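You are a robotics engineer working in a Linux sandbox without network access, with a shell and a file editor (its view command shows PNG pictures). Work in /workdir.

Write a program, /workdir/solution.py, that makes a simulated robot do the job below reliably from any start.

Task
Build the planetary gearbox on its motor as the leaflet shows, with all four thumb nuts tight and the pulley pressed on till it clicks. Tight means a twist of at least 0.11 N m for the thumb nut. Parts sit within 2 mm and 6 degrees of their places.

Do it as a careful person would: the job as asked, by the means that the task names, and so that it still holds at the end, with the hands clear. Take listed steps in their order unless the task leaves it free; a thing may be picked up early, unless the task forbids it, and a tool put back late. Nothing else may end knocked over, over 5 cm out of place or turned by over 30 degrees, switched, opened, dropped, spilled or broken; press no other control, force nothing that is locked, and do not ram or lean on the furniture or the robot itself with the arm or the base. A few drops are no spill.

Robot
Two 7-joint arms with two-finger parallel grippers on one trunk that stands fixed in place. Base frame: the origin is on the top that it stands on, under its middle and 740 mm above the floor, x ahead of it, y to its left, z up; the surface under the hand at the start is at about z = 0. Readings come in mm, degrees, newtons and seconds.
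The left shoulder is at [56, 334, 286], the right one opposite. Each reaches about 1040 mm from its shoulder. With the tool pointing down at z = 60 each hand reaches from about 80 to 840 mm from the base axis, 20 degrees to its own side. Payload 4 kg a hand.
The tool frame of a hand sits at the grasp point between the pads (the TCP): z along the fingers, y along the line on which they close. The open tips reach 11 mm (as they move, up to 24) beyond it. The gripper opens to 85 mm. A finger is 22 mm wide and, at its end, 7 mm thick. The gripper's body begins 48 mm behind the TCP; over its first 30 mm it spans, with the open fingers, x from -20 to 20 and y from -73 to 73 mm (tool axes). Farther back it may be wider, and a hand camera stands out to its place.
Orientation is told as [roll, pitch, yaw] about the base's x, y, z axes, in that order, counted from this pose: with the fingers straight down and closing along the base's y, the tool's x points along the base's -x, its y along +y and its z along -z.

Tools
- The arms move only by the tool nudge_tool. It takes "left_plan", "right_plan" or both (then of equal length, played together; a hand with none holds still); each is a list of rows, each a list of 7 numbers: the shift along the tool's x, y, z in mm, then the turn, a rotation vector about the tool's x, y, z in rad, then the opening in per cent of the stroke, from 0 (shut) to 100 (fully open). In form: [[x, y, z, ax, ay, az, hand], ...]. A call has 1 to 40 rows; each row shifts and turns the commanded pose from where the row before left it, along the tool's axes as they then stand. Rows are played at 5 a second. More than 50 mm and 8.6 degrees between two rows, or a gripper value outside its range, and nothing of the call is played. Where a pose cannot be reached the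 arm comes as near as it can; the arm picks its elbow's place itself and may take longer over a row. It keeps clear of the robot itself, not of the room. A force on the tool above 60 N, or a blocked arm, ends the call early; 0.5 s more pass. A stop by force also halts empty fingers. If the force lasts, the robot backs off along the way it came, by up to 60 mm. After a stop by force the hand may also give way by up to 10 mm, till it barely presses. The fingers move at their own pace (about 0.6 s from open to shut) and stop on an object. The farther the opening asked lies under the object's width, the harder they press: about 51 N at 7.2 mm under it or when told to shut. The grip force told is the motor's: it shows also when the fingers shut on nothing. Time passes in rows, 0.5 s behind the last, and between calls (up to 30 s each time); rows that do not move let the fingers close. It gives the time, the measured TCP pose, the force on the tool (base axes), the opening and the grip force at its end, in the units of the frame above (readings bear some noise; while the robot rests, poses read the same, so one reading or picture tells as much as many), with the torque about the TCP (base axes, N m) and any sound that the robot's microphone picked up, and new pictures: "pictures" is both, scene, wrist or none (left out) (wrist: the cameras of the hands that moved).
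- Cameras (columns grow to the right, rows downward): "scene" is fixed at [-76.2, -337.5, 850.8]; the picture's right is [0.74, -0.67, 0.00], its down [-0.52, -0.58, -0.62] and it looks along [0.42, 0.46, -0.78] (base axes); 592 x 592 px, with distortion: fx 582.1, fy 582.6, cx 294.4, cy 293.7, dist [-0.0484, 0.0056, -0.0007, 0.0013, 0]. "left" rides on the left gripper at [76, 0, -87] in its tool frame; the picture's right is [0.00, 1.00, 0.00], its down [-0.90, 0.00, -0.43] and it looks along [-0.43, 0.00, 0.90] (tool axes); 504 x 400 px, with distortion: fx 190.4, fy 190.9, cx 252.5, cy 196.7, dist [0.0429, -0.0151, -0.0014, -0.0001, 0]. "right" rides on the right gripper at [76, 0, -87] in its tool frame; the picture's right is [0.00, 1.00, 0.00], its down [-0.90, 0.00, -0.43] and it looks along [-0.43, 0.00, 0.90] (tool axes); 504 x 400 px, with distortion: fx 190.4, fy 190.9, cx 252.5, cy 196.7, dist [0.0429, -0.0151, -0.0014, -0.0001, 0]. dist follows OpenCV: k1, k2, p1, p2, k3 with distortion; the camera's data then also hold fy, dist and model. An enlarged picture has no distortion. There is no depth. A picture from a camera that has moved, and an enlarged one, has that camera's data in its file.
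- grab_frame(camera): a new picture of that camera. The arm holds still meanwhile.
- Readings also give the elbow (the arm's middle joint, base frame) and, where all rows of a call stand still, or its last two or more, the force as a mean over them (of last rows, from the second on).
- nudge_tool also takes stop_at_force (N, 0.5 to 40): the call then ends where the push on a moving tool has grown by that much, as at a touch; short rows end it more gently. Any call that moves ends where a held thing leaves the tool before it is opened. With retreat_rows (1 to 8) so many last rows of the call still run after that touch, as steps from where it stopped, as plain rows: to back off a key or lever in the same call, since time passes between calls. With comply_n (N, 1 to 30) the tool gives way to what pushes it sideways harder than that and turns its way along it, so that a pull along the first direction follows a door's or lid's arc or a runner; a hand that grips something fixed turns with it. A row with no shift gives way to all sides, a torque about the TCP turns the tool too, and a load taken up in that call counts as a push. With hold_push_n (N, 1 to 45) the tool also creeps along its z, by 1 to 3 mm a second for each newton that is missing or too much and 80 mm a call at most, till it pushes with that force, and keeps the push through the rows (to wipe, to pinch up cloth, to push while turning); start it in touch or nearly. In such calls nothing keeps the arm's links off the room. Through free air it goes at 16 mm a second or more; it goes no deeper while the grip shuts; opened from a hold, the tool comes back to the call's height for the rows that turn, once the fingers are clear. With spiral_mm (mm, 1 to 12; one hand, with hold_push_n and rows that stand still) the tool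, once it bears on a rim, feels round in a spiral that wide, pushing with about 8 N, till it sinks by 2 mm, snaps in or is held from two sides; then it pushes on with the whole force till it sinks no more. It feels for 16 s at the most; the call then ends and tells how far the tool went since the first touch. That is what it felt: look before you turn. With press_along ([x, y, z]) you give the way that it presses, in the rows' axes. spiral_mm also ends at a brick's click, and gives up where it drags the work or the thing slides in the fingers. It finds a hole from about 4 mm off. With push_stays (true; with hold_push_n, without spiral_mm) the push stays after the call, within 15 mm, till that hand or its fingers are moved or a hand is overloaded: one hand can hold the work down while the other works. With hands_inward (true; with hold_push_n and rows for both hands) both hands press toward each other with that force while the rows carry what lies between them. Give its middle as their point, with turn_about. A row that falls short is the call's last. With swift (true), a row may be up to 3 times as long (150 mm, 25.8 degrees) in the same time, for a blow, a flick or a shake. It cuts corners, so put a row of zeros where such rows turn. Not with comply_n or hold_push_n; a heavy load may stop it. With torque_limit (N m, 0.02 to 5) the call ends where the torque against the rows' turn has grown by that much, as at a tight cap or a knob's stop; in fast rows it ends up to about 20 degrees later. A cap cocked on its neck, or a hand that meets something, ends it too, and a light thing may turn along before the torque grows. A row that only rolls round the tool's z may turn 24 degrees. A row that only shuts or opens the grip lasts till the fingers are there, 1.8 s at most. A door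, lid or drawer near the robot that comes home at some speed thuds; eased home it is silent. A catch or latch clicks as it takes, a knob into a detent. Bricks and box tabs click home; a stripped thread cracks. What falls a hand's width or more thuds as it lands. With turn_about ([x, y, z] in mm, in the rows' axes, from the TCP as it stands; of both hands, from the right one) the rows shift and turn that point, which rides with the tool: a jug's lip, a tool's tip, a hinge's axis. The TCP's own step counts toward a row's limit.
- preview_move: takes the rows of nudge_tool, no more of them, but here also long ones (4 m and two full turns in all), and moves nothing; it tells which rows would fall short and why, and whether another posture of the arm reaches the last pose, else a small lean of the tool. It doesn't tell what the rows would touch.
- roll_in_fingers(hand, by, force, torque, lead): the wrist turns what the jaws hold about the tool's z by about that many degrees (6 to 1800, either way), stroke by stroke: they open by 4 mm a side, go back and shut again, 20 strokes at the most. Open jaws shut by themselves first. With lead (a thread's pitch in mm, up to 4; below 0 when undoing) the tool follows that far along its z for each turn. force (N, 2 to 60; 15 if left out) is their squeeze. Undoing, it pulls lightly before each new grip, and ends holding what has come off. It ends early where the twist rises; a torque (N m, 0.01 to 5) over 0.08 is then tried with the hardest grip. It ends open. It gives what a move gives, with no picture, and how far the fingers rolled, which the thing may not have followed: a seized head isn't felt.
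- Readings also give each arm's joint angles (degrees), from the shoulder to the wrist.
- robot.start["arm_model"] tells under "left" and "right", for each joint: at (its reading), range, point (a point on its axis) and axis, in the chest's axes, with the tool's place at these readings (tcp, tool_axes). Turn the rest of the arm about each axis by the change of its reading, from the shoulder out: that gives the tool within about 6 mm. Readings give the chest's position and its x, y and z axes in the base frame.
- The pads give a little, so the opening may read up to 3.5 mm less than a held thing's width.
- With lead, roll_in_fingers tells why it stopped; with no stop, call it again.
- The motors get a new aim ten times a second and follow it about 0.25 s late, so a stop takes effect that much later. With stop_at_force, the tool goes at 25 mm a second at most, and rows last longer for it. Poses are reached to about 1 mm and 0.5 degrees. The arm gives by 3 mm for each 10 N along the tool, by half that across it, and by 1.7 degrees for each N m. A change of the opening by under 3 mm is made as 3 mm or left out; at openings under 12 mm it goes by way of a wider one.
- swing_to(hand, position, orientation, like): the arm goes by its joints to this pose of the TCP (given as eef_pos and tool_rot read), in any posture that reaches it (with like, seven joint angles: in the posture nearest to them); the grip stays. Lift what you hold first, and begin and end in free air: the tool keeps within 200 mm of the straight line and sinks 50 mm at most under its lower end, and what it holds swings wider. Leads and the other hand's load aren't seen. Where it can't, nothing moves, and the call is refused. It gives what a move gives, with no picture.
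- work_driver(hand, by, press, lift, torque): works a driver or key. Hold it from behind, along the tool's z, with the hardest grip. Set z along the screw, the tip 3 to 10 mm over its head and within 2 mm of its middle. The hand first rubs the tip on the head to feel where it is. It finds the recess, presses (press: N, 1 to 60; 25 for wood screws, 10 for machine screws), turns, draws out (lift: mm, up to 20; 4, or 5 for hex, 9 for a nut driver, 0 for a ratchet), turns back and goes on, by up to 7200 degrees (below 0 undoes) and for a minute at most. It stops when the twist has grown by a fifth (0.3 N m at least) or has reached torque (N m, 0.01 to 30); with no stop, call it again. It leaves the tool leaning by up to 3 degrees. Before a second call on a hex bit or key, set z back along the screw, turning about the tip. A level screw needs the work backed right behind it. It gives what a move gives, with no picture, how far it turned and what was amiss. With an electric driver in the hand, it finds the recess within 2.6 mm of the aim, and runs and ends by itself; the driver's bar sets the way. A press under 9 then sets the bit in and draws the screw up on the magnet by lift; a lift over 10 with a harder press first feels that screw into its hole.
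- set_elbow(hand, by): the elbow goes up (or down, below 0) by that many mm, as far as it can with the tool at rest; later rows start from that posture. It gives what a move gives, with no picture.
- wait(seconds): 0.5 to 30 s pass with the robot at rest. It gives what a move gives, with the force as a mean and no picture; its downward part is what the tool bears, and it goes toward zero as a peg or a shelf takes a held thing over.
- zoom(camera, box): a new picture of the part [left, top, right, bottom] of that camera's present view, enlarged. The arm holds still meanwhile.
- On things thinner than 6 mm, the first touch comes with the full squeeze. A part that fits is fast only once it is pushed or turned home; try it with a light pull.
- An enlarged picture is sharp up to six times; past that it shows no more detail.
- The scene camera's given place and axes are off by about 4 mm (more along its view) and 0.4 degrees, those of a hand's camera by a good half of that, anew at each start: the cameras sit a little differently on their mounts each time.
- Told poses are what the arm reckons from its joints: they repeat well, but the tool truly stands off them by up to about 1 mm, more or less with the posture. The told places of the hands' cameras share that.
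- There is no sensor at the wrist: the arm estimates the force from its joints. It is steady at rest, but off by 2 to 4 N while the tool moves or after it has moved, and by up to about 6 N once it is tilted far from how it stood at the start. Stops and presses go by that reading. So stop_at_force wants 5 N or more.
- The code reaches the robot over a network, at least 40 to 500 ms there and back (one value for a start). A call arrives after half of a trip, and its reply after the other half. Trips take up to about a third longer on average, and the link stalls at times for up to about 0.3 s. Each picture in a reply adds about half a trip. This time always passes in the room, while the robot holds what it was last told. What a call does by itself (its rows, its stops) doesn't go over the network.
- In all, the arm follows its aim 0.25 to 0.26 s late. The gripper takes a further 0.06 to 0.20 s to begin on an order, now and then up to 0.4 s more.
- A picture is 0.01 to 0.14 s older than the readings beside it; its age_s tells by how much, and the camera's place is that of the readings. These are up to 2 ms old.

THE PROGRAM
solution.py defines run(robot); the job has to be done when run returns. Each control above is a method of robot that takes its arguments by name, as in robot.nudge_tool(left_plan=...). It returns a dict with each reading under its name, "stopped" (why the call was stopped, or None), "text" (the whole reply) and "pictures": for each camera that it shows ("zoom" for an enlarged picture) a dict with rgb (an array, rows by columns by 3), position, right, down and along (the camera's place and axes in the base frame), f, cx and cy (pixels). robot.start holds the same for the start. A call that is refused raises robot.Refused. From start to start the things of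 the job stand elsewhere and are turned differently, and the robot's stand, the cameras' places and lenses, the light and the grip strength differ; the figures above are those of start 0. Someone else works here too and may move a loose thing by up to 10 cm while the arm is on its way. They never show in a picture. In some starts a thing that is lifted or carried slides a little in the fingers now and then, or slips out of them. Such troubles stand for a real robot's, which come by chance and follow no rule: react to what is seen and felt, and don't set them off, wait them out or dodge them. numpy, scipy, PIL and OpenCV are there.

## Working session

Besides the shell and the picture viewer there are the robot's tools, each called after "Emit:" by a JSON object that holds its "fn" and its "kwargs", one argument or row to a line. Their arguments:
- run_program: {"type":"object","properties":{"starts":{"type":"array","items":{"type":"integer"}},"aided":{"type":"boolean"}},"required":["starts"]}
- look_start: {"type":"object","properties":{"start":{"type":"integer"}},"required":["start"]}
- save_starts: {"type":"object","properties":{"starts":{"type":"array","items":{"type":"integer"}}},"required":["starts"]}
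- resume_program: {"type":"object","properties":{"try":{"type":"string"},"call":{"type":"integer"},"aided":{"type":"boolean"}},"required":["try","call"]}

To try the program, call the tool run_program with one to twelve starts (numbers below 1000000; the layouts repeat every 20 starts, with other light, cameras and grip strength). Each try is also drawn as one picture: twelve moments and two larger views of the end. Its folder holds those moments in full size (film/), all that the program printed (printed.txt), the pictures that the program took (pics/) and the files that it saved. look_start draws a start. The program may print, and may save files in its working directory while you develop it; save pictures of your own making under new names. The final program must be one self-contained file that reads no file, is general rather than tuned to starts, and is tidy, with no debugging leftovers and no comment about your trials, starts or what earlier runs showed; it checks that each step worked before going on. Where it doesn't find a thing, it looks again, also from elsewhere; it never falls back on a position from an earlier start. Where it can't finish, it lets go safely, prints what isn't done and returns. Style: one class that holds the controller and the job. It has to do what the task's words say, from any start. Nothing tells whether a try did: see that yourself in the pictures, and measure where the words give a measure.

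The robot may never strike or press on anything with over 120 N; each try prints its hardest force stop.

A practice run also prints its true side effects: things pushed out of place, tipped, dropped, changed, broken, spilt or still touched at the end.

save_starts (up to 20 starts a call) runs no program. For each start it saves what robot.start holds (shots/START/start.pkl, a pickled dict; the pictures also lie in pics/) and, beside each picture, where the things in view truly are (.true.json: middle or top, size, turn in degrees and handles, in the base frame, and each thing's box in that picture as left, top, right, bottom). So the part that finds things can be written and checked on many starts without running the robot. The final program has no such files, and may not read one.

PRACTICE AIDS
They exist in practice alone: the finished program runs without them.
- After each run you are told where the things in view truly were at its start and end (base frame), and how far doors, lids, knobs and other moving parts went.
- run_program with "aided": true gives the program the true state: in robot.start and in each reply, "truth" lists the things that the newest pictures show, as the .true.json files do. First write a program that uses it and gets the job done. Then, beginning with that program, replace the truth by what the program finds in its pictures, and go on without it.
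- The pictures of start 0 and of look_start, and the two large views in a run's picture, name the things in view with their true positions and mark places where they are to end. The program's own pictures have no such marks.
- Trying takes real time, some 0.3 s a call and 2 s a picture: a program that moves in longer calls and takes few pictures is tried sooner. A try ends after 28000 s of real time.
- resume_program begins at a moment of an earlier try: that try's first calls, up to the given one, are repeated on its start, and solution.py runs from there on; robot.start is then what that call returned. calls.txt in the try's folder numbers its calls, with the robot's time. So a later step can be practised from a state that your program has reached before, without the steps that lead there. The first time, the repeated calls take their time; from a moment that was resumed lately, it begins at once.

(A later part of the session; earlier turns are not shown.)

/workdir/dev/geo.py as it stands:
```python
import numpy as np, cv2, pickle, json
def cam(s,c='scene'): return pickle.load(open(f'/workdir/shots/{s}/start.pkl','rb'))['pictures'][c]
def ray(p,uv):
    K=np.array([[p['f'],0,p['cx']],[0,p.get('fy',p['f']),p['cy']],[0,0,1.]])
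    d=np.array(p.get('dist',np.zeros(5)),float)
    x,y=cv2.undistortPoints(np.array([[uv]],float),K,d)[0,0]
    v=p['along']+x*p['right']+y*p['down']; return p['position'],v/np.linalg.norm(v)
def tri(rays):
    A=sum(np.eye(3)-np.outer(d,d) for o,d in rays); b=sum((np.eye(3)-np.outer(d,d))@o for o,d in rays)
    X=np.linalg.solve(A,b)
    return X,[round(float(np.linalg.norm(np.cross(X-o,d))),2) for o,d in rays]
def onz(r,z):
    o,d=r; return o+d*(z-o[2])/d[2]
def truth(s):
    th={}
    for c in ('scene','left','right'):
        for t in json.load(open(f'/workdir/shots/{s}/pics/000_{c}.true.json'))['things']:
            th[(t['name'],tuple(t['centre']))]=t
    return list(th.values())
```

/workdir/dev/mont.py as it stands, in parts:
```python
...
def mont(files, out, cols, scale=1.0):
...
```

```bash
cd /workdir; d=$(ls -d runs/*_start13 | tail -1); echo $d; cut -c1-260 $d/printed.txt | head -75
```

```text
runs/005_start13
swing [  4.  -1.   0. 109.   0.  72. -94.] t 13.4 l cmd [350. 310. 300.] err [-0.1  0.2 -0.1] [0.0, 0.0, -90.0] F [1.6, -2.3, 0.7] T [0.43, 0.16, 0.06] w 85.2 0.1 J [  0  -1  -4 109   0  72 -94] 
swing [ 53.  24.   0. 106.   0.  50.  37.] t 19.6 r cmd [310.   0. 160.] err [0.5 0.4 0.4] [-0.2, 0.2, -89.7] F [1.1, 1.0, 1.9] T [-0.13, -0.03, 0.01] w 85.2 0.1 J [ 50  24  -4 105   2  50  36] 
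t: 19.6
left_eef_pos: [350.0, 310.2, 299.9]
left_tool_rot: [0.0, 0.0, -90.0]
left_contact_force: [1.5, -2.4, 0.7]
left_wrist_torque: [0.44, 0.15, 0.05]
left_width: 85.2
left_grip_force: 0.1
left_joint angles: [-0.3, -1.0, -3.8, 109.0, -0.1, 72.1, -93.5]
left_elbow: [51.9, 334.8, 706.9]
right_eef_pos: [310.5, 0.4, 160.4]
right_tool_rot: [-0.2, 0.2, -89.7]
right_contact_force: [1.1, 1.0, 1.9]
right_wrist_torque: [-0.13, -0.03, 0.01]
right_width: 85.2
right_grip_force: 0.1
right_joint angles: [49.9, 24.2, -3.5, 105.3, 1.5, 50.5, 36.3]
right_elbow: [174.9, -202.2, 669.9]
chest position: [-0.1, -0.0, 285.8]
chest axes: [[1.0, 0.0, 0.0], [0.0, 1.0, 0.0], [0.0, 0.0, 1.0]]
swing [ 53.  26.   0. 107.   0.  47.  37.] t 20.5 r cmd [310.   0. 140.] err [ 0.1  0.  -0.6] [-0.3, 0.2, -89.7] F [1.5, -0.9, 4.0] T [-0.02, 0.16, 0.03] w 85.2 0.0 J [ 52  26  -1 107   0  47  37] 
swing [ 45.  20.   0. 117.   0.  42.  45.] t 21.8 r cmd [310. -76. 140.] err [ 0.  -0.5  0.1] [-0.1, 0.0, -90.2] F [0.3, -0.3, 0.5] T [0.11, -0.07, 0.0] w 85.2 0.1 J [ 44  20  -1 118   0  43  44] 
swing [ 53.  26.   0. 107.  -0.  47.  97.] t 25.3 r cmd [310.   0. 140.] err [ 0.  -0.4  0.2] [-0.1, -0.3, -29.9] F [-0.6, 1.0, 0.3] T [-0.29, -0.03, -0.17] w 85.2 0.1 J [ 54  26   2 107   0  47  98] 
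swing [ 47.  23.   0. 103.  -0.  54. 103.] t 26.5 r cmd [344.6 -20.  180. ] err [0.4 0.5 0.1] [0.1, -0.1, -29.9] F [-0.6, 0.1, 1.5] T [-0.24, -0.19, -0.03] w 85.2 0.0 J [ 47  23  -1 102   0  54 102] 
swing [ 53.  26.   0. 107.   0.  47. -53.] t 35.1 r cmd [310.   0. 140.] err [-0.1 -0.2 -0.2] [-0.1, -0.2, -179.8] F [-0.1, -0.3, -0.1] T [-0.01, -0.01, -0.04] w 85.2 0.1 J [ 53  26   1 107  -1  47 -52] 
swing [ 62.  22.   0. 115.  -0.  44. -62.] t 36.5 r cmd [234.  -0. 140.] err [-0.1 -0.5 -0.1] [-0.2, 0.0, -179.9] F [-0.3, 1.0, -0.7] T [-0.3, -0.16, -0.01] w 85.2 0.1 J [ 62  22   0 115   0  43 -62] 
swing [  53.   26.    0.  107.    0.   47. -123.] t 40.3 r cmd [310.   0. 140.] err [ 0.1 -0.1  0. ] [0.0, -0.1, 110.0] F [0.5, 0.9, 1.4] T [-0.22, 0.04, -0.05] w 85.2 0.0 J [  53   26    1  107   -1   47 -122] 
swing [  48.   24.    0.  111.    0.   45. -118.] t 41.4 r cmd [323.7 -37.6 140. ] err [-0.3 -0.3  0.2] [0.0, -0.3, 110.1] F [-0.3, -0.2, 1.1] T [0.01, 0.02, 0.01] w 85.2 0.0 J [  49   24    2  111   -1   45 -116] 
swing [ 53.  24.   0. 106.   0.  50.  37.] t 49.9 r cmd [310.   0. 160.] err [ 0.6 -0.1 -0.5] [-0.1, -0.1, -90.2] F [-0.1, 0.2, -0.6] T [0.14, 0.0, -0.03] w 85.2 0.2 J [ 51  24  -2 105   1  50  36] 
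small steps
t 51.5 r cmd [310.   0. 150.] err [ 0.1 -0.2 -0.1] [-0.1, -0.1, -90.3] F [1.2, 1.8, 2.3] T [-0.17, 0.14, 0.05] w 85.2 0.1 J [ 51  25  -2 106   1  49  36] 
t 53.0 r cmd [310.   0. 140.] err [-0.6  0.1 -0.3] [-0.1, -0.1, -90.3] F [0.2, 0.1, 1.1] T [0.02, -0.05, -0.06] w 85.2 0.1 J [ 51  26  -2 107   1  47  36] 
t 54.0 r cmd [310.3   0.  140. ] err [ 0.5  0.3 -0.3] [-0.1, -0.1, -90.3] F [-0.8, -0.6, 1.8] T [0.05, -0.09, 0.06] w 85.2 0.0 J [ 51  26  -2 107   1  47  36] 
t 54.9 r cmd [310.6   0.  140. ] err [ 0.1  0.3 -0.3] [-0.1, -0.1, -90.3] F [-0.8, -0.6, 1.7] T [0.06, -0.09, 0.07] w 85.2 0.2 J [ 51  26  -2 107   1  47  36] 
t 55.9 r cmd [310.9   0.  140. ] err [-0.2  0.3 -0.3] [-0.1, -0.1, -90.3] F [-0.8, -0.8, 1.8] T [0.09, -0.09, 0.06] w 85.2 0.1 J [ 51  26  -2 107   1  47  36] 
t 56.8 r cmd [310.6   0.  140. ] err [ 0.1  0.3 -0.3] [-0.1, -0.1, -90.3] F [-0.8, -0.4, 1.8] T [0.03, -0.09, 0.07] w 85.2 0.1 J [ 51  26  -2 107   1  47  36] 
t 57.8 r cmd [310.3   0.  140. ] err [ 0.4  0.3 -0.3] [-0.1, -0.1, -90.3] F [-0.6, -0.6, 1.8] T [0.05, -0.06, 0.07] w 85.2 0.1 J [ 51  26  -2 107   1  47  36] 
t 58.7 r cmd [310.3   0.3 140. ] err [ 0.4  0.  -0.3] [-0.1, -0.1, -90.3] F [-0.7, -0.6, 1.7] T [0.06, -0.08, 0.07] w 85.2 0.1 J [ 51  26  -2 107   1  47  36] 
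t 59.7 r cmd [310.3   0.6 140. ] err [ 0.4 -0.3 -0.3] [-0.1, -0.1, -90.3] F [-0.7, -0.5, 1.9] T [0.05, -0.07, 0.08] w 85.2 0.0 J [ 51  26  -2 107   1  47  36] 
t 60.6 r cmd [310.3   0.9 140. ] err [ 0.   0.5 -0.3] [-0.1, -0.1, -90.3] F [-0.7, 1.4, 1.3] T [-0.2, -0.15, -0.05] w 85.2 0.1 J [ 51  26  -2 107   1  47  36] 
t 61.6 r cmd [310.3   0.6 140. ] err [ 0.1  0.8 -0.2] [-0.1, -0.1, -90.3] F [-0.5, 1.4, 1.2] T [-0.2, -0.14, -0.05] w 85.2 0.0 J [ 51  26  -2 107   1  47  36] 
t 62.5 r cmd [310.3   0.3 140. ] err [ 0.3 -0.3 -0.2] [-0.1, -0.1, -90.3] F [0.4, -0.1, 0.6] T [-0.11, 0.09, -0.14] w 85.2 0.1 J [ 51  26  -2 107   1  47  36] 
t 63.7 r cmd [310.3   0.3 135. ] err [ 0.1 -0.2 -0.4] [-0.1, -0.1, -90.3] F [0.2, 0.9, 0.5] T [-0.28, 0.09, -0.1] w 85.2 0.1 J [ 51  27  -2 107   1  46  36] 
t 64.8 r cmd [310.3   0.3 130. ] err [-0.1 -0.4 -0.5] [-0.1, -0.1, -90.3] F [-0.5, -0.8, 0.9] T [-0.05, 0.05, -0.18] w 85.2 0.0 J [ 51  27  -2 108   1  45  36] 
t 65.8 r cmd [310.3   0.3 130. ] err [ 0.  -0.3 -0.3] [-0.1, -0.1, -90.3] F [-0.5, -0.7, 0.8] T [-0.06, 0.05, -0.19] w 85.2 0.0 J [ 51  27  -2 108   1  45  36] 
t 67.3 r cmd [310.3   0.3 140. ] err [ 0.  -0.2  0. ] [-0.1, -0.1, -90.3] F [0.3, -0.7, -0.7] T [0.0, 0.04, 0.01] w 85.2 0.0 J [ 51  26  -2 107   1  47  36] 
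yaw
t 70.1 r cmd [310.3   0.3 140. ] err [ 0.2 -0.2  0.1] [0.0, -0.2, -169.9] F [1.3, 0.7, 1.0] T [-0.25, 0.29, -0.04] w 85.2 0.2 J [ 66  27  19 107 -12  48 -31] 
t 74.8 r cmd [310.3   0.3 140. ] err [-0.4  0.1 -0.1] [0.2, 0.0, -9.9] F [1.2, -1.6, 2.9] T [0.15, 0.23, -0.1] w 85.2 0.0 J [ 35  28 -24 107  15  48 103] 
t 77.4 r cmd [310.3   0.3 140. ] err [ 0.4 -0.1  0. ] [-0.2, 0.2, -90.1] F [0.8, -0.7, 0.9] T [0.13, 0.01, 0.03] w 85.2 0.0 J [ 50  26  -3 107   1  47  36] 
t 79.3 r cmd [ 350. -250.  160.] err [-0.1 -0.6  0. ] [0.2, -0.2, -39.5] F [-0.8, -0.5, 1.1] T [0.01, -0.13, -0.05] w 85.2 0.0 J [-18  15 -39 124  14  44 110] 
t 82.5 r cmd [200. 100. 160.] err [ 0.1 -0.4 -0.3] [0.0, -0.2, -140.1] F [1.5, -0.9, 1.7] T [0.04, 0.02, -0.03] w 85.2 0.1 J [ 82  29  16  98  -9  54 -23] 
t 84.4 r cmd [310.   0. 160.] err [ 0.2 -0.7  0.1] [0.0, 0.1, -89.7] F [-0.9, -0.7, 0.6] T [0.0, -0.21, 0.08] w 85.2 0.0 J [ 55  24   3 106  -2  50  39] 
swing [ 59.  39.   0.  86.  -0.  55. -90.] t 91.7 r cmd [331. 118. 125.] err [ 0.  -0.2 -0.2] [0.1, -0.1, 149.1] F [0.0, 0.1, 1.1] T [-0.15, -0.08, 0.15] w 85.2 0.0 J [ 59  39   0  86   0  56 -89] 
swing [51. 40.  0. 84. -0. 56. 98.] t 101.9 r cmd [396.   78.7 125. ] err [-0.2  0.4 -0.4] [0.1, 0.0, -31.3] F [0.0, -0.5, 0.1] T [0.01, 0.06, -0.11] w 85.2 0.0 J [49 40 -3 84  2 56 97] 
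swing [64. 39.  0. 85.  0. 56. 85.] t 103.4 r cmd [288.2 143.9 125. ] err [-0.3  0.6 -0.1] [0.1, -0.1, -31.3] F [1.5, 0.2, 2.0] T [-0.2, 0.03, -0.13] w 85.2 0.0 J [63 39 -2 85  2 56 83] 
swing [ 66.  21.   0. 120.  -0.  39. -90.] t 112.9 r cmd [201. -10. 125.] err [ 0.5  0.1 -0.4] [-0.1, 0.0, 156.4] F [-0.2, -0.1, 0.6] T [-0.12, -0.04, 0.09] w 85.2 0.1 J [ 67  21   2 120  -1  39 -89] 
swing [ 54.  22.   0. 118.  -0.  40. 102.] t 123.4 r cmd [270.5 -40.6 125. ] err [-0.   0.  -0.1] [0.1, 0.1, -24.0] F [-0.1, 0.2, 2.5] T [-0.01, -0.05, -0.06] w 85.2 0.0 J [ 54  22   0 118   0  40 103] 
swing [ 74.  21.   0. 119.  -0.  39.  82.] t 125.3 r cmd [155.2  10.2 125. ] err [0.3 0.1 0.1] [0.1, 0.1, -24.0] F [-0.6, -0.6, 2.2] T [0.03, -0.13, -0.03] w 85.2 0.0 J [ 75  21   2 119  -1  39  83] 
swing [ 58.  -1.   0. 140.  -0.  41. -90.] t 134.8 r cmd [ 165. -159.  160.] err [-0.1  0.2 -0.2] [-0.1, 0.0, 148.6] F [-1.1, -1.0, 0.4] T [0.07, -0.19, -0.07] w 85.2 0.1 J [ 65  -1   7 140   0  41 -90] 
swing [ 38.   1.   0. 138.  -0.  41. 111.] t 145.7 r cmd [ 229.8 -198.8  160. ] err [-0.3  0.4 -0.5] [-0.1, 0.0, -31.8] F [0.8, 1.5, 1.0] T [-0.25, -0.03, -0.11] w 85.2 0.0 J [ 50   1  13 138   0  41 111] 
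swing [ 72.   0.   0. 139.  -0.  41.  76.] t 148.3 r cmd [ 122.4 -132.8  160. ] err [-0.2  0.4  0.1] [-0.1, 0.0, -31.7] F [0.0, -0.6, 2.1] T [0.03, 0.03, -0.05] w 85.2 0.0 J [ 67   0  -5 139   0  41  76] 
swing [ 41.  19.   0. 123.  -0.  38. -90.] t 157.4 r cmd [ 310. -115.  125.] err [0.4 0.1 0.3] [0.2, -0.1, 130.9] F [-0.4, 1.6, 0.6] T [-0.27, -0.01, 0.06] w 85.2 0.1 J [ 41  19   0 123   0  38 -89] 
swing [ 28.  20.   0. 122.  -0.  38. 103.] t 167.9 r cmd [ 359.6 -172.6  125. ] err [-0.1  0.   0.1] [0.1, 0.0, -49.3] F [-1.2, 1.6, 3.3] T [-0.26, -0.29, 0.13] w 85.2 0.0 J [ 26  20  -2 122   1  38 102] 
swing [ 49.  20.   0. 123.  -0.  38.  81.] t 169.8 r cmd [277.4 -77.1 125. ] err [0.3 0.2 0.1] [0.2, 0.0, -49.3] F [-0.3, -0.5, 0.6] T [0.13, -0.02, 0.11] w 85.2 0.0 J [ 47  20  -3 123   2  38  80] 
swing [ 18.  15.   0. 136.   0.  30. -90.] t 179.1 r cmd [ 310. -249.  110.] err [-0.4 -0.2  0.1] [-0.1, 0.0, 107.9] F [-1.2, 0.9, 1.3] T [-0.3, -0.31, -0.08] w 85.2 0.1 J [ 20  15   2 136  -1  30 -88] 
swing [  2.  16.   0. 134.  -0.  30. 106.] t 189.7 r cmd [ 333.4 -321.3  110. ] err [0.2 0.4 0.3] [0.2, 0.1, -72.2] F [-0.6, 0.7, -0.6] T [-0.19, -0.02, 0.05] w 85.2 0.0 J [ -1  16  -3 134   2  30 105] 
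swing [ 29.  15.   0. 135.   0.  30.  79.] t 191.9 r cmd [ 294.6 -201.4  110. ] err [-0.1  0.3 -0.2] [0.3, 0.0, -72.2] F [-0.8, 0.7, 1.1] T [-0.09, -0.23, 0.06] w 85.2 0.0 J [ 25  15  -4 135   2  30  77] 
swing [ 65.  30.   0. 104.  -0.  46. -90.] t 201.2 r cmd [242.  67. 125.] err [ 0.  -0.2 -0.3] [0.1, 0.1, 155.5] F [1.0, -0.8, 1.4] T [-0.07, 0.1, -0.05] w 85.2 0.0 J [ 66  30   1 104  -1  47 -89] 
swing [ 55.  30.   0. 103.  -0.  47. 100.] t 211.4 r cmd [311.1  35.3 125. ] err [-0.6 -0.1 -0.3] [0.2, 0.1, -24.6] F [0.4, 1.0, 0.4] T [-0.19, -0.12, 0.09] w 85.2 0.1 J [ 53  30  -3 103   2  47  98] 
swing [ 72.  30.   0. 103.  -0.  47.  83.] t 213.1 r cmd [196.5  87.8 125. ] err [0.1 0.3 0.1] [0.2, 0.0, -24.6] F [0.9, 0.4, 1.9] T [-0.15, -0.01, 0.1] w 85.2 0.1 J [ 72  30   0 103   0  46  84] 
swing [  4.  -1.   0. 109.  -0.  72.  -4.] t 218.3 r cmd [ 350. -310.  300.] err [-0.1 -0.4  0. ] [-0.2, 0.1, 179.9] F [0.7, 0.7, 0.2] T [-0.25, 0.12, -0.05] w 85.2 0.0 J [ 11  -2   8 109   0  72  -4] 
swing [ 11.  21.   0. 124.   0.  34.  90.] t 228.2 l cmd [383. 267. 110.] err [ 0.   0.5 -0.1] [0.1, -0.1, 78.9] F [0.7, 0.4, 0.5] T [-0.07, 0.29, 0.12] w 85.2 0.1 J [  9  21  -2 124   1  35  89] 
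swing [  24.   22.    0.  123.   -0.   35. -103.] t 238.7 l cmd [368.5 192.4 110. ] err [ 0.3 -0.4 -0.5] [0.1, 0.0, -101.4] F [-0.1, 0.4, 0.2] T [-0.08, 0.17, 0.05] w 85.2 0.0 J [  26   22    3  123   -2   35 -101] 
```

```bash
cd /workdir; cat >> dev/geo.py <<'E'
def Z(run,n): return pickle.load(open(f'/workdir/runs/{run}/{n}.pkl','rb'))['pictures']['zoom']
def bgr(p): return p['rgb'][:,:,::-1].copy()
def proj(p,X):
    d=np.asarray(X,float)-p['position']; z=d@p['along']
    return np.stack([p['cx']+p['f']*(d@p['right'])/z,p['cy']+p['f']*(d@p['down'])/z],-1)
E
python3 - <<'E'
import sys; sys.path.insert(0,'dev')
from geo import *; from mont import mont
r='005_start13'
print(Z(r,'motor0')['rgb'].shape,Z(r,'motor0')['f'])
mont([bgr(Z(r,n)) for n in [f'motor{k}' for k in range(8)]+['nut0','nut2','pulley0','pulley2','bearing0','bearing2','cover2','plate2']],'dev/m.png',4,1)
E
```

```text
(396, 504, 3) 653.4
```

View /workdir/dev/m.png

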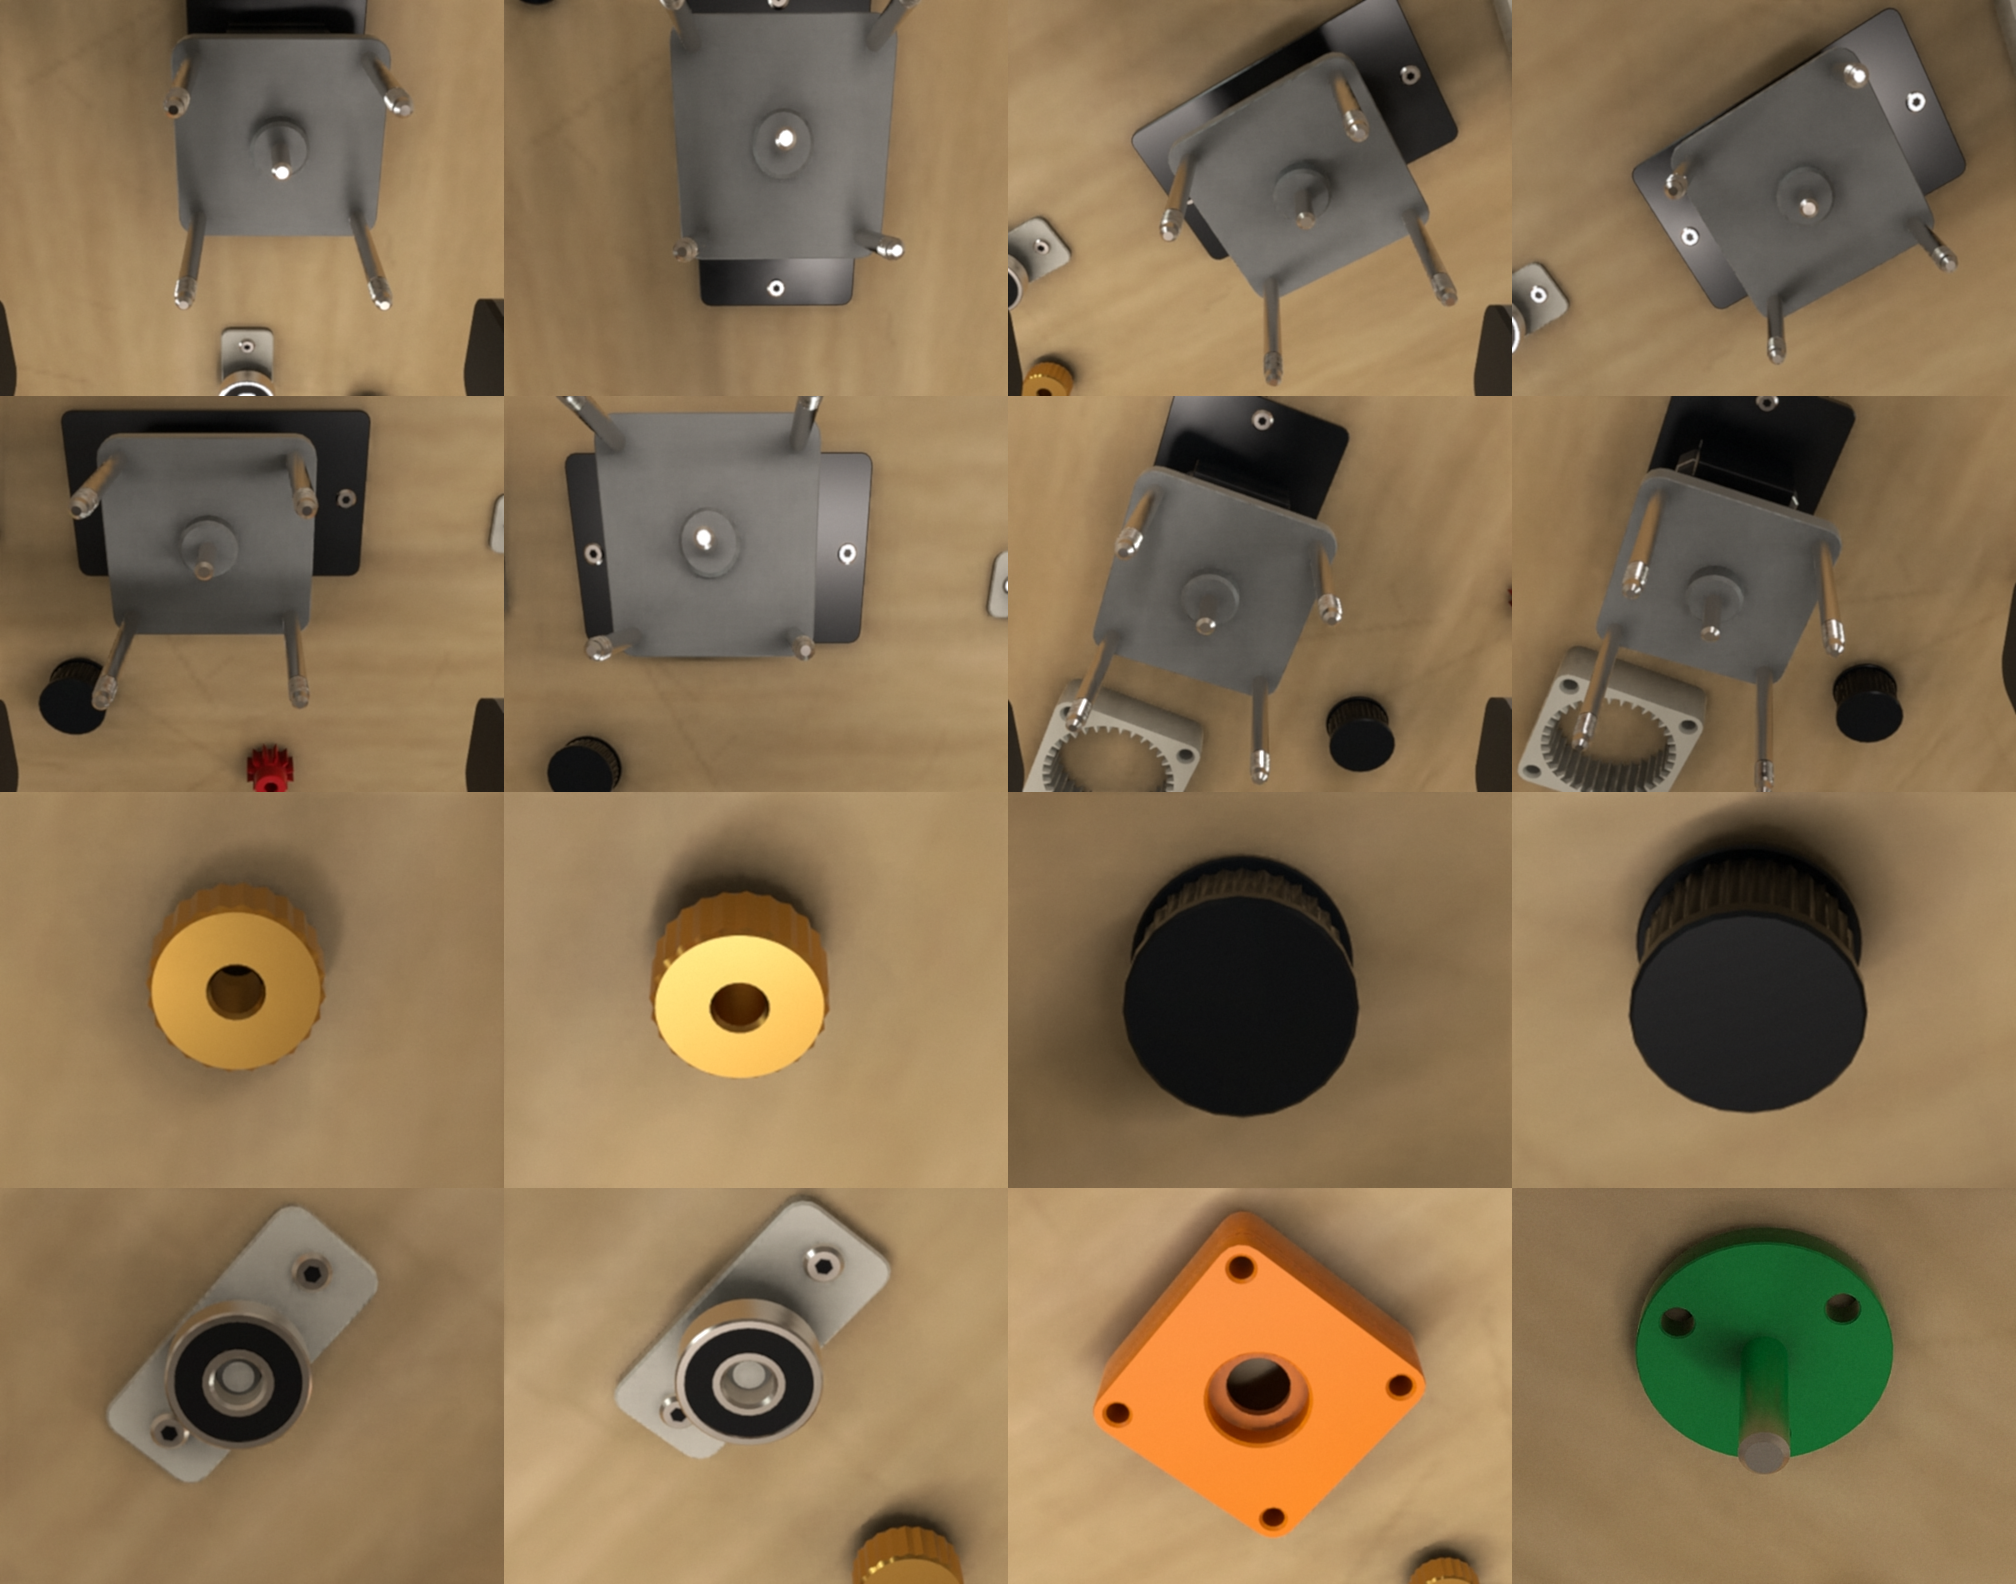

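```bash
cd /workdir; python3 - <<'E'
import sys; sys.path.insert(0,'dev')
from geo import *; from mont import mont
np.set_printoptions(precision=1,suppress=True)
r='005_start13'
m=[Z(r,f'motor{k}') for k in range(8)]
print('shaft',tri([ray(m[0],(282,172)),ray(m[4],(204,175)),ray(m[5],(200,142)),ray(m[1],(282,139)),ray(m[2],(298,219)),ray(m[6],(198,230))]))
print('stud',tri([ray(m[0],(184,304)),ray(m[1],(181,251))]),tri([ray(m[0],(384,304)),ray(m[1],(392,251))]))
print('stud',tri([ray(m[4],(104,300)),ray(m[5],(93,256))]),tri([ray(m[4],(300,300)),ray(m[5],(301,255))]))
print('boss',tri([ray(m[0],(279,150)),ray(m[1],(278,145)),ray(m[4],(209,153)),ray(m[5],(205,147))]))
print('screw',tri([ray(m[4],(346,102)),ray(m[5],(343,157))]))
for z in (46,48,50,52):
    print(z,[onz(ray(m[k],uv),z)[:2] for k,uv in ((0,(280,235)),(1,(280,259)),(0,(280,40)),(1,(280,13)),(4,(210,238)),(5,(205,261)))])
for k,uv in ((5,(61,57)),(5,(368,57)),(5,(356,247))): print(onz(ray(m[k],uv),3))
mont([bgr(Z(r,n+str(k))) for n in ('sun','planet','carrier','ring') for k in range(3)],'dev/m.png',6,0.66)
E
```

```text
shaft (array([319. ,  11.4,  67.9]), [1.86, 1.65, 2.18, 1.98, 2.43, 2.67])
stud (array([293.7, -12.4,  95.5]), [0.07, 0.07]) (array([341.2, -12.6,  94.6]), [0.24, 0.24])
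stud (array([295.6,  36.8,  90.7]), [0.08, 0.08]) (array([296. , -11.5,  90.8]), [0.19, 0.19])
boss (array([318.4,  12. ,  52.3]), [1.75, 1.96, 1.55, 2.16])
screw (array([320.3, -32.2,   2.2]), [0.26, 0.26])
46 [array([318.3, -19.8]), array([318. , -19.1]), array([316.9,  40.3]), array([316.8,  41.7]), array([289.1,  13.5]), array([289.7,  14.8])]
48 [array([318.2, -18.7]), array([317.9, -18.9]), array([316.8,  40.6]), array([316.8,  41.3]), array([290.2,  13.4]), array([289.9,  14.6])]
50 [array([318.1, -17.6]), array([317.8, -18.7]), array([316.8,  41. ]), array([316.7,  40.8]), array([291.3,  13.2]), array([290.1,  14.4])]
52 [array([318. , -16.6]), array([317.7, -18.5]), array([316.7,  41.4]), array([316.6,  40.3]), array([292.3,  13.1]), array([290.4,  14.3])]
[349.4  64.2   3. ]
[349.6 -38.    3. ]
[290.2 -38.9   3. ]
```

View /workdir/dev/m.png

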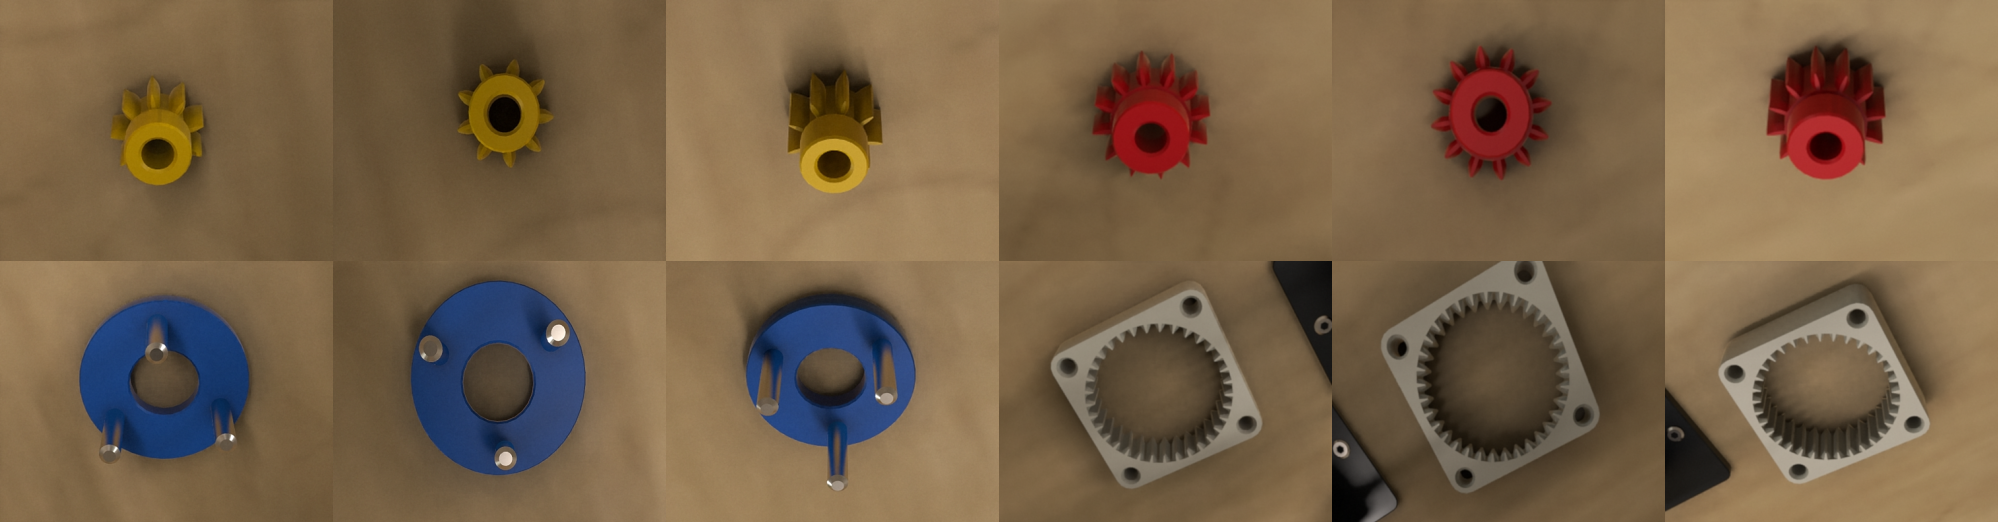

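```bash
cd /workdir; cat > dev/fit0.py <<'E'
import numpy as np, cv2
from scipy.spatial.transform import Rotation as Rot
from scipy import ndimage
def Rz(a): return Rot.from_euler('z',a,degrees=True).as_matrix()
def polar(r,a): a=np.radians(a); return np.stack([r*np.cos(a),r*np.sin(a)],-1)
def turned(profile,at=(0,0),cut=False):
    n=int(np.clip(6*max(r for r,z in profile),24,96))
    return cut,[np.c_[polar(r,np.arange(n)*360/n)+at,np.full(n,z)] for r,z in profile]
def prism(outline,z0,z1,cut=False):
    return cut,[np.c_[outline,np.full(len(outline),z)] for z in (z0,z1)]
def slab(hx,hy,r):
    return np.concatenate([polar(r,a+np.linspace(0,90,7))+np.sign(polar(1,a+45))*[hx-r,hy-r] for a in (0,90,180,270)])
def teeth(n,flank,phase=0):
    one=[(r,-np.degrees(w/r)) for r,w in flank]+[(r,np.degrees(w/r)) for r,w in flank[::-1]]
    return np.array([polar(r,a+phase+360*k/n) for k in range(n) for r,a in one])
def build(bodies):
    allp=np.concatenate([r for c,rs in bodies for r in rs])
    low=allp.min(0)-1; dim=np.ceil((allp.max(0)+1-low)/.5).astype(int)
    vox=np.zeros(dim[[2,1,0]],np.uint8); P=[];T=[];I=[];walls=[]
    for b,(cut,rings) in enumerate(bodies):
        for lo,hi in zip(rings,rings[1:]):
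            for k in np.flatnonzero((np.arange(dim[2])*.5+low[2]>=lo[0,2]-.01)&(np.arange(dim[2])*.5+low[2]<=hi[0,2]+.01)):
                u=(k*.5+low[2]-lo[0,2])/max(hi[0,2]-lo[0,2],1e-6)
                poly=(lo+(hi-lo)*u-low)[:,:2]/.5
                cv2.fillPoly(vox[k],[np.round(poly*16).astype(np.int32)],int(not cut),shift=4)
            if hi[0,2]-lo[0,2]>2: walls.append((lo,hi,b,cut))
        for j,r in enumerate(rings):
            d=np.roll(r,-1,0)-r; n=np.maximum(1,np.round(np.linalg.norm(d,axis=1))).astype(int)
            i=np.repeat(np.arange(len(r)),n); u=np.concatenate([(np.arange(m)+.5)/m for m in n])
            P.append(r[i]+d[i]*u[:,None]);T.append(d[i]);I+= [b*10+j]*len(i)
    T=np.concatenate(T)
    return dict(P=np.concatenate(P),T=T/np.linalg.norm(T,axis=1,keepdims=True),I=np.array(I),walls=walls,low=low,vox=ndimage.binary_erosion(vox))
STEP=np.r_[np.arange(.6,8,.6),np.arange(8,80,1.5)]
def hidden(m,P,eye):
    d=eye-P; d/=np.linalg.norm(d,axis=1,keepdims=True)
    k=np.rint((P[:,None]+d[:,None]*STEP[:,None]-m['low'])*2).astype(int)
    k=np.clip(k,0,np.array(m['vox'].shape[::-1])-1)
    return m['vox'][k[...,2],k[...,1],k[...,0]].any(1)
def edges(m,eye):
    P,T,I=[m['P']],[m['T']],[m['I']]
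    for lo,hi,b,cut in m['walls']:
        facing=np.einsum('ij,ij->i',np.cross(np.roll(lo,-1,0)-lo,hi-lo),eye-lo)>0
        for i in np.flatnonzero(facing!=np.roll(facing,1)):
            if cut and len(lo)<=96: continue
            L=np.linalg.norm(hi[i]-lo[i]); u=np.arange(.7,L-.5,1.)/L
            P.append(lo[i]+(hi[i]-lo[i])*u[:,None]);T.append(np.tile((hi[i]-lo[i])/L,(len(u),1)));I.append(np.full(len(u),b*10+9))
    P,T,I=map(np.concatenate,(P,T,I)); k=~hidden(m,P,eye)
    return P[k],T[k],I[k]
def prep(p):
    v=dict(rgb=p['rgb'],R0=np.c_[p['right'],p['down'],p['along']],at0=np.array(p['position']),f=p['f'],c=np.array([p['cx'],p['cy']]))
    v['R0']=Rot.from_matrix(v['R0']).as_matrix(); v['R']=v['R0']; v['at']=v['at0']
    g=cv2.GaussianBlur(np.log(p['rgb'].astype(np.float32)+25),(0,0),1.0)
    gx,gy=cv2.Sobel(g,-1,1,0,scale=1/8),cv2.Sobel(g,-1,0,1,scale=1/8)
    v['J']=np.dstack([(gx*gx).sum(2),(gy*gy).sum(2),(gx*gy).sum(2)])
    return v
def project(v,X):
    d=(X-v['at'])@v['R']; return v['c']+v['f']*d[...,:2]/d[...,2:]
def normals(v,X,T):
    uv=project(v,X); t=project(v,X+.01*T)-uv; t/=np.linalg.norm(t,axis=1,keepdims=True)+1e-12
    return uv,t[:,::-1]*[1,-1]
def search(v,uv,n,L):
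    s=np.arange(-L-1,L+1.01,.5); q=(uv[:,None]+n[:,None]*s[:,None]).astype(np.float32)
    J=cv2.remap(v['J'],q[...,0],q[...,1],cv2.INTER_LINEAR)
    a=J[...,0]*n[:,:1]**2+J[...,1]*n[:,1:]**2+2*J[...,2]*n[:,:1]*n[:,1:]
    g=np.sqrt(np.maximum(2*a-J[...,0]-J[...,1],0))
    peak=(g[:,2:-2]>=g[:,1:-3])&(g[:,2:-2]>g[:,3:-1])&(g[:,2:-2]>g[:,:-4])&(g[:,2:-2]>g[:,4:])
    sc=peak*g[:,2:-2]/(g[:,2:-2]+.03)*np.exp(-.5*(s[2:-2]/(.7*L))**2)
    k=sc.argmax(1)+2; i=np.arange(len(k))
    l,c,r=g[i,k-2],g[i,k],g[i,k+2]
    off=s[k]+np.clip((l-r)/np.minimum(2*(l-2*c+r),-1e-9),-.5,.5)
    return off,np.where(sc.max(1)>0,c**2/(c**2+.02**2),0)
def coarse(v,m,R,t,yaws,reach):
    J=cv2.GaussianBlur(v['J'],(0,0),1.0); den=J[...,0]+J[...,1]+.015**2
    F=cv2.resize(np.dstack([(J[...,0]-J[...,1])/den,2*J[...,2]/den]),None,fx=.5,fy=.5,interpolation=cv2.INTER_AREA)
    depth=(t-v['at'])@v['R'][:,2]; pad=int(reach*v['f']/depth/2)+1
    Fp=cv2.copyMakeBorder(F,pad,pad,pad,pad,cv2.BORDER_CONSTANT); best=(-1,)
    for y in yaws:
        Ry=R@Rz(y); P,T,I=edges(m,(v['at']-t)@Ry); uv,n=normals(v,P@Ry.T+t,T@Ry.T)
        k=np.rint(uv/2-.25).astype(int); ok=(k>=0).all(1)&(k<F.shape[1::-1]).all(1)
        W=np.zeros_like(F); np.add.at(W,(k[ok,1],k[ok,0]),np.c_[n[:,0]**2-n[:,1]**2,2*n[:,0]*n[:,1]][ok])
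        S=cv2.matchTemplate(Fp,W,cv2.TM_CCORR)/len(P); _,sc,_,loc=cv2.minMaxLoc(S)
        if sc>best[0]:
            c=P.mean(0)@Ry.T+t; u=project(v,c)+2*(np.array(loc)-pad)
            d=v['R']@np.r_[(u-v['c'])/v['f'],1]; best=(sc,Ry,t+v['at']+d*(c[2]-v['at'][2])/d[2]-c)
    return best
def refine(v,m,R,t,sig=(5,5,5,.001,.001,10),Ls=(6,4,3,2,2)):
    x=np.zeros(6); sig=np.array(sig)*[1,1,1,*[np.pi/180]*3]
    for L in Ls:
        P,T,I=edges(m,(v['at']-t)@R); X=P@R.T+t; uv,n=normals(v,X,T@R.T); off,w=search(v,uv,n,L)
        d=(X-v['at'])@v['R']; g=np.c_[n,-(n*d[:,:2]).sum(1)/d[:,2]]*v['f']/d[:,2:]@v['R'].T
        A=np.c_[g,np.cross(X-t,g)]; dx=np.zeros(6)
        for it in range(4):
            ww=w/(1+((off-A@dx)/(L/3))**2)/4
            dx=np.linalg.solve(A.T@(A*ww[:,None])+np.diag(sig**-2),A.T@(ww*off)-x/sig**2)
        x+=dx; t=t+dx[:3]; R=Rot.from_rotvec(dx[3:]).as_matrix()@R
    res=off-A@dx
    return R,t,float(np.mean(w*(np.abs(res)<1.2))),dict(P=P,T=T,I=I,uv=uv+n*off[:,None],n=n,w=w,res=res)
def draw(v,m,R,t,scale=2):
    im=cv2.resize(v['rgb'][:,:,::-1],None,fx=scale,fy=scale,interpolation=cv2.INTER_CUBIC)
    im=(255*(im/255.)**.7).astype(np.uint8)
    P,T,I=edges(m,(v['at']-t)@R)
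    for u in project(v,P@R.T+t): cv2.circle(im,tuple(np.rint(((u+.5)*scale-.5)*4).astype(int)),4,(255,255,0),-1,shift=2)
    return im
CORN=[(24,24),(-24,24),(-24,-24),(24,-24)]
PINS=polar(15.75,np.array([0,120,240]))
def models():
    return dict(
    motor=[prism(slab(50,30,4),0,3),prism(slab(21,21,4),3,44),prism(slab(30,30,6),44,48),turned([(8,48),(8,53),(7.5,53.5)]),turned([(2.5,53.5),(2.5,67),(1.5,68)])]+[turned([(2.5,48),(2.5,91),(1.2,93)],c) for c in CORN],
    sun=[prism(teeth(9,[(4.9,.85),(6.6,.85),(8.25,.1)]),0,9.5),turned([(5.5,10),(5.5,16.6),(5.1,17)]),turned([(2.7,0),(2.7,16.4),(3.3,17)],cut=True)],
    planet=[prism(teeth(12,[(7.1,.85),(8.8,.85),(10.5,.1)]),0,9.5),turned([(6.7,10),(6.7,16.6),(6.3,17)]),turned([(2.7,0),(2.7,16.4),(3.3,17)],cut=True)],
    carrier=[turned([(21.5,0),(21.5,5.6),(21.1,6)]),turned([(8.6,0),(8.6,5.6),(9,6)],cut=True)]+[turned([(2.5,6),(2.5,27),(1.5,28)],c) for c in PINS],
    ring=[prism(slab(30,30,6),0,17),turned([(26.5,16),(26.6,17)],cut=True),turned([(23.3,0),(23.3,16)],cut=True)]+[turned([(2.9,0),(2.9,16),(3.8,17)],c,True) for c in CORN],
    plate=[turned([(21.5,0),(21.5,4.7),(21.2,5)]),turned([(4,5),(4,32),(3,33)])]+[turned([(2.9,0),(2.9,5)],c,True) for c in PINS],
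    cover=[prism(slab(30,30,6),0,23),turned([(8,12),(8,17)],cut=True),turned([(12.2,17),(12.2,22),(13.2,23)],cut=True)]+[turned([(2.9,0),(2.9,22),(3.8,23)],c,True) for c in CORN],
    bearing=[turned([(12,0),(12,6.7),(11.7,7)]),turned([(10.5,6.9),(10.5,7)]),turned([(6,6.9),(6,7)]),turned([(4.2,0),(4.2,6.7),(4.6,7)],cut=True)],
    nut=[turned([(10,3),(10,12.5),(9.6,13)]),turned([(3.3,3),(3.3,13)],cut=True)],
    pulley=[turned([(13,0),(13,1.5)]),turned([(11.5,1.5),(11.5,17)]),turned([(13,17),(13,18.5)])])
E
cat > dev/t1.py <<'E'
import sys; sys.path.insert(0,'/workdir/dev')
from geo import Z; from mont import mont; from fit0 import *
import time
np.set_printoptions(precision=2,suppress=True,linewidth=200)
r='005_start13'
t0=time.time(); M={k:build(b) for k,b in models().items()}; print('build',time.time()-t0)
ims=[]
for k in range(8):
    t0=time.time()
    v=prep(Z(r,f'motor{k}')); sc,R,t=coarse(v,M['motor'],Rz(-90),np.array([315,5,0.]),[-4,-2,0,2,4],15)
    R,t,q,c=refine(v,M['motor'],R,t)
    print(k,round(sc,2),t,Rot.from_matrix(R).as_euler('xyz',degrees=True),round(q,2),len(c['P']),round(time.time()-t0,2))
    ims.append(draw(v,M['motor'],R,t))
mont([ims[i] for i in (0,3,4,7)],'/workdir/dev/m.png',2,1)
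E
python3 dev/t1.py
```

```text
build 0.08609294891357422
0 0.49 [317.21  11.52  -0.02] [ -0.    -0.   -89.87] 0.5 1277 0.14
1 0.38 [316.72  11.3    0.06] [ -0.    -0.   -89.62] 0.49 1178 0.1
2 0.62 [317.21   9.23   0.39] [  0.    -0.   -89.77] 0.51 1535 0.11
3 0.62 [317.66   8.47   0.54] [  0.    -0.   -89.66] 0.58 1405 0.11
4 0.55 [320.68  12.78   0.89] [ -0.     0.   -89.78] 0.5 1408 0.1
5 0.44 [320.18  13.1   -0.05] [ -0.     0.   -89.83] 0.49 1169 0.09
6 0.46 [322.05   9.95   0.35] [  0.     0.   -89.69] 0.52 1315 0.1
7 0.47 [321.98  10.29   0.67] [ -0.     0.   -89.66] 0.5 1420 0.1
```

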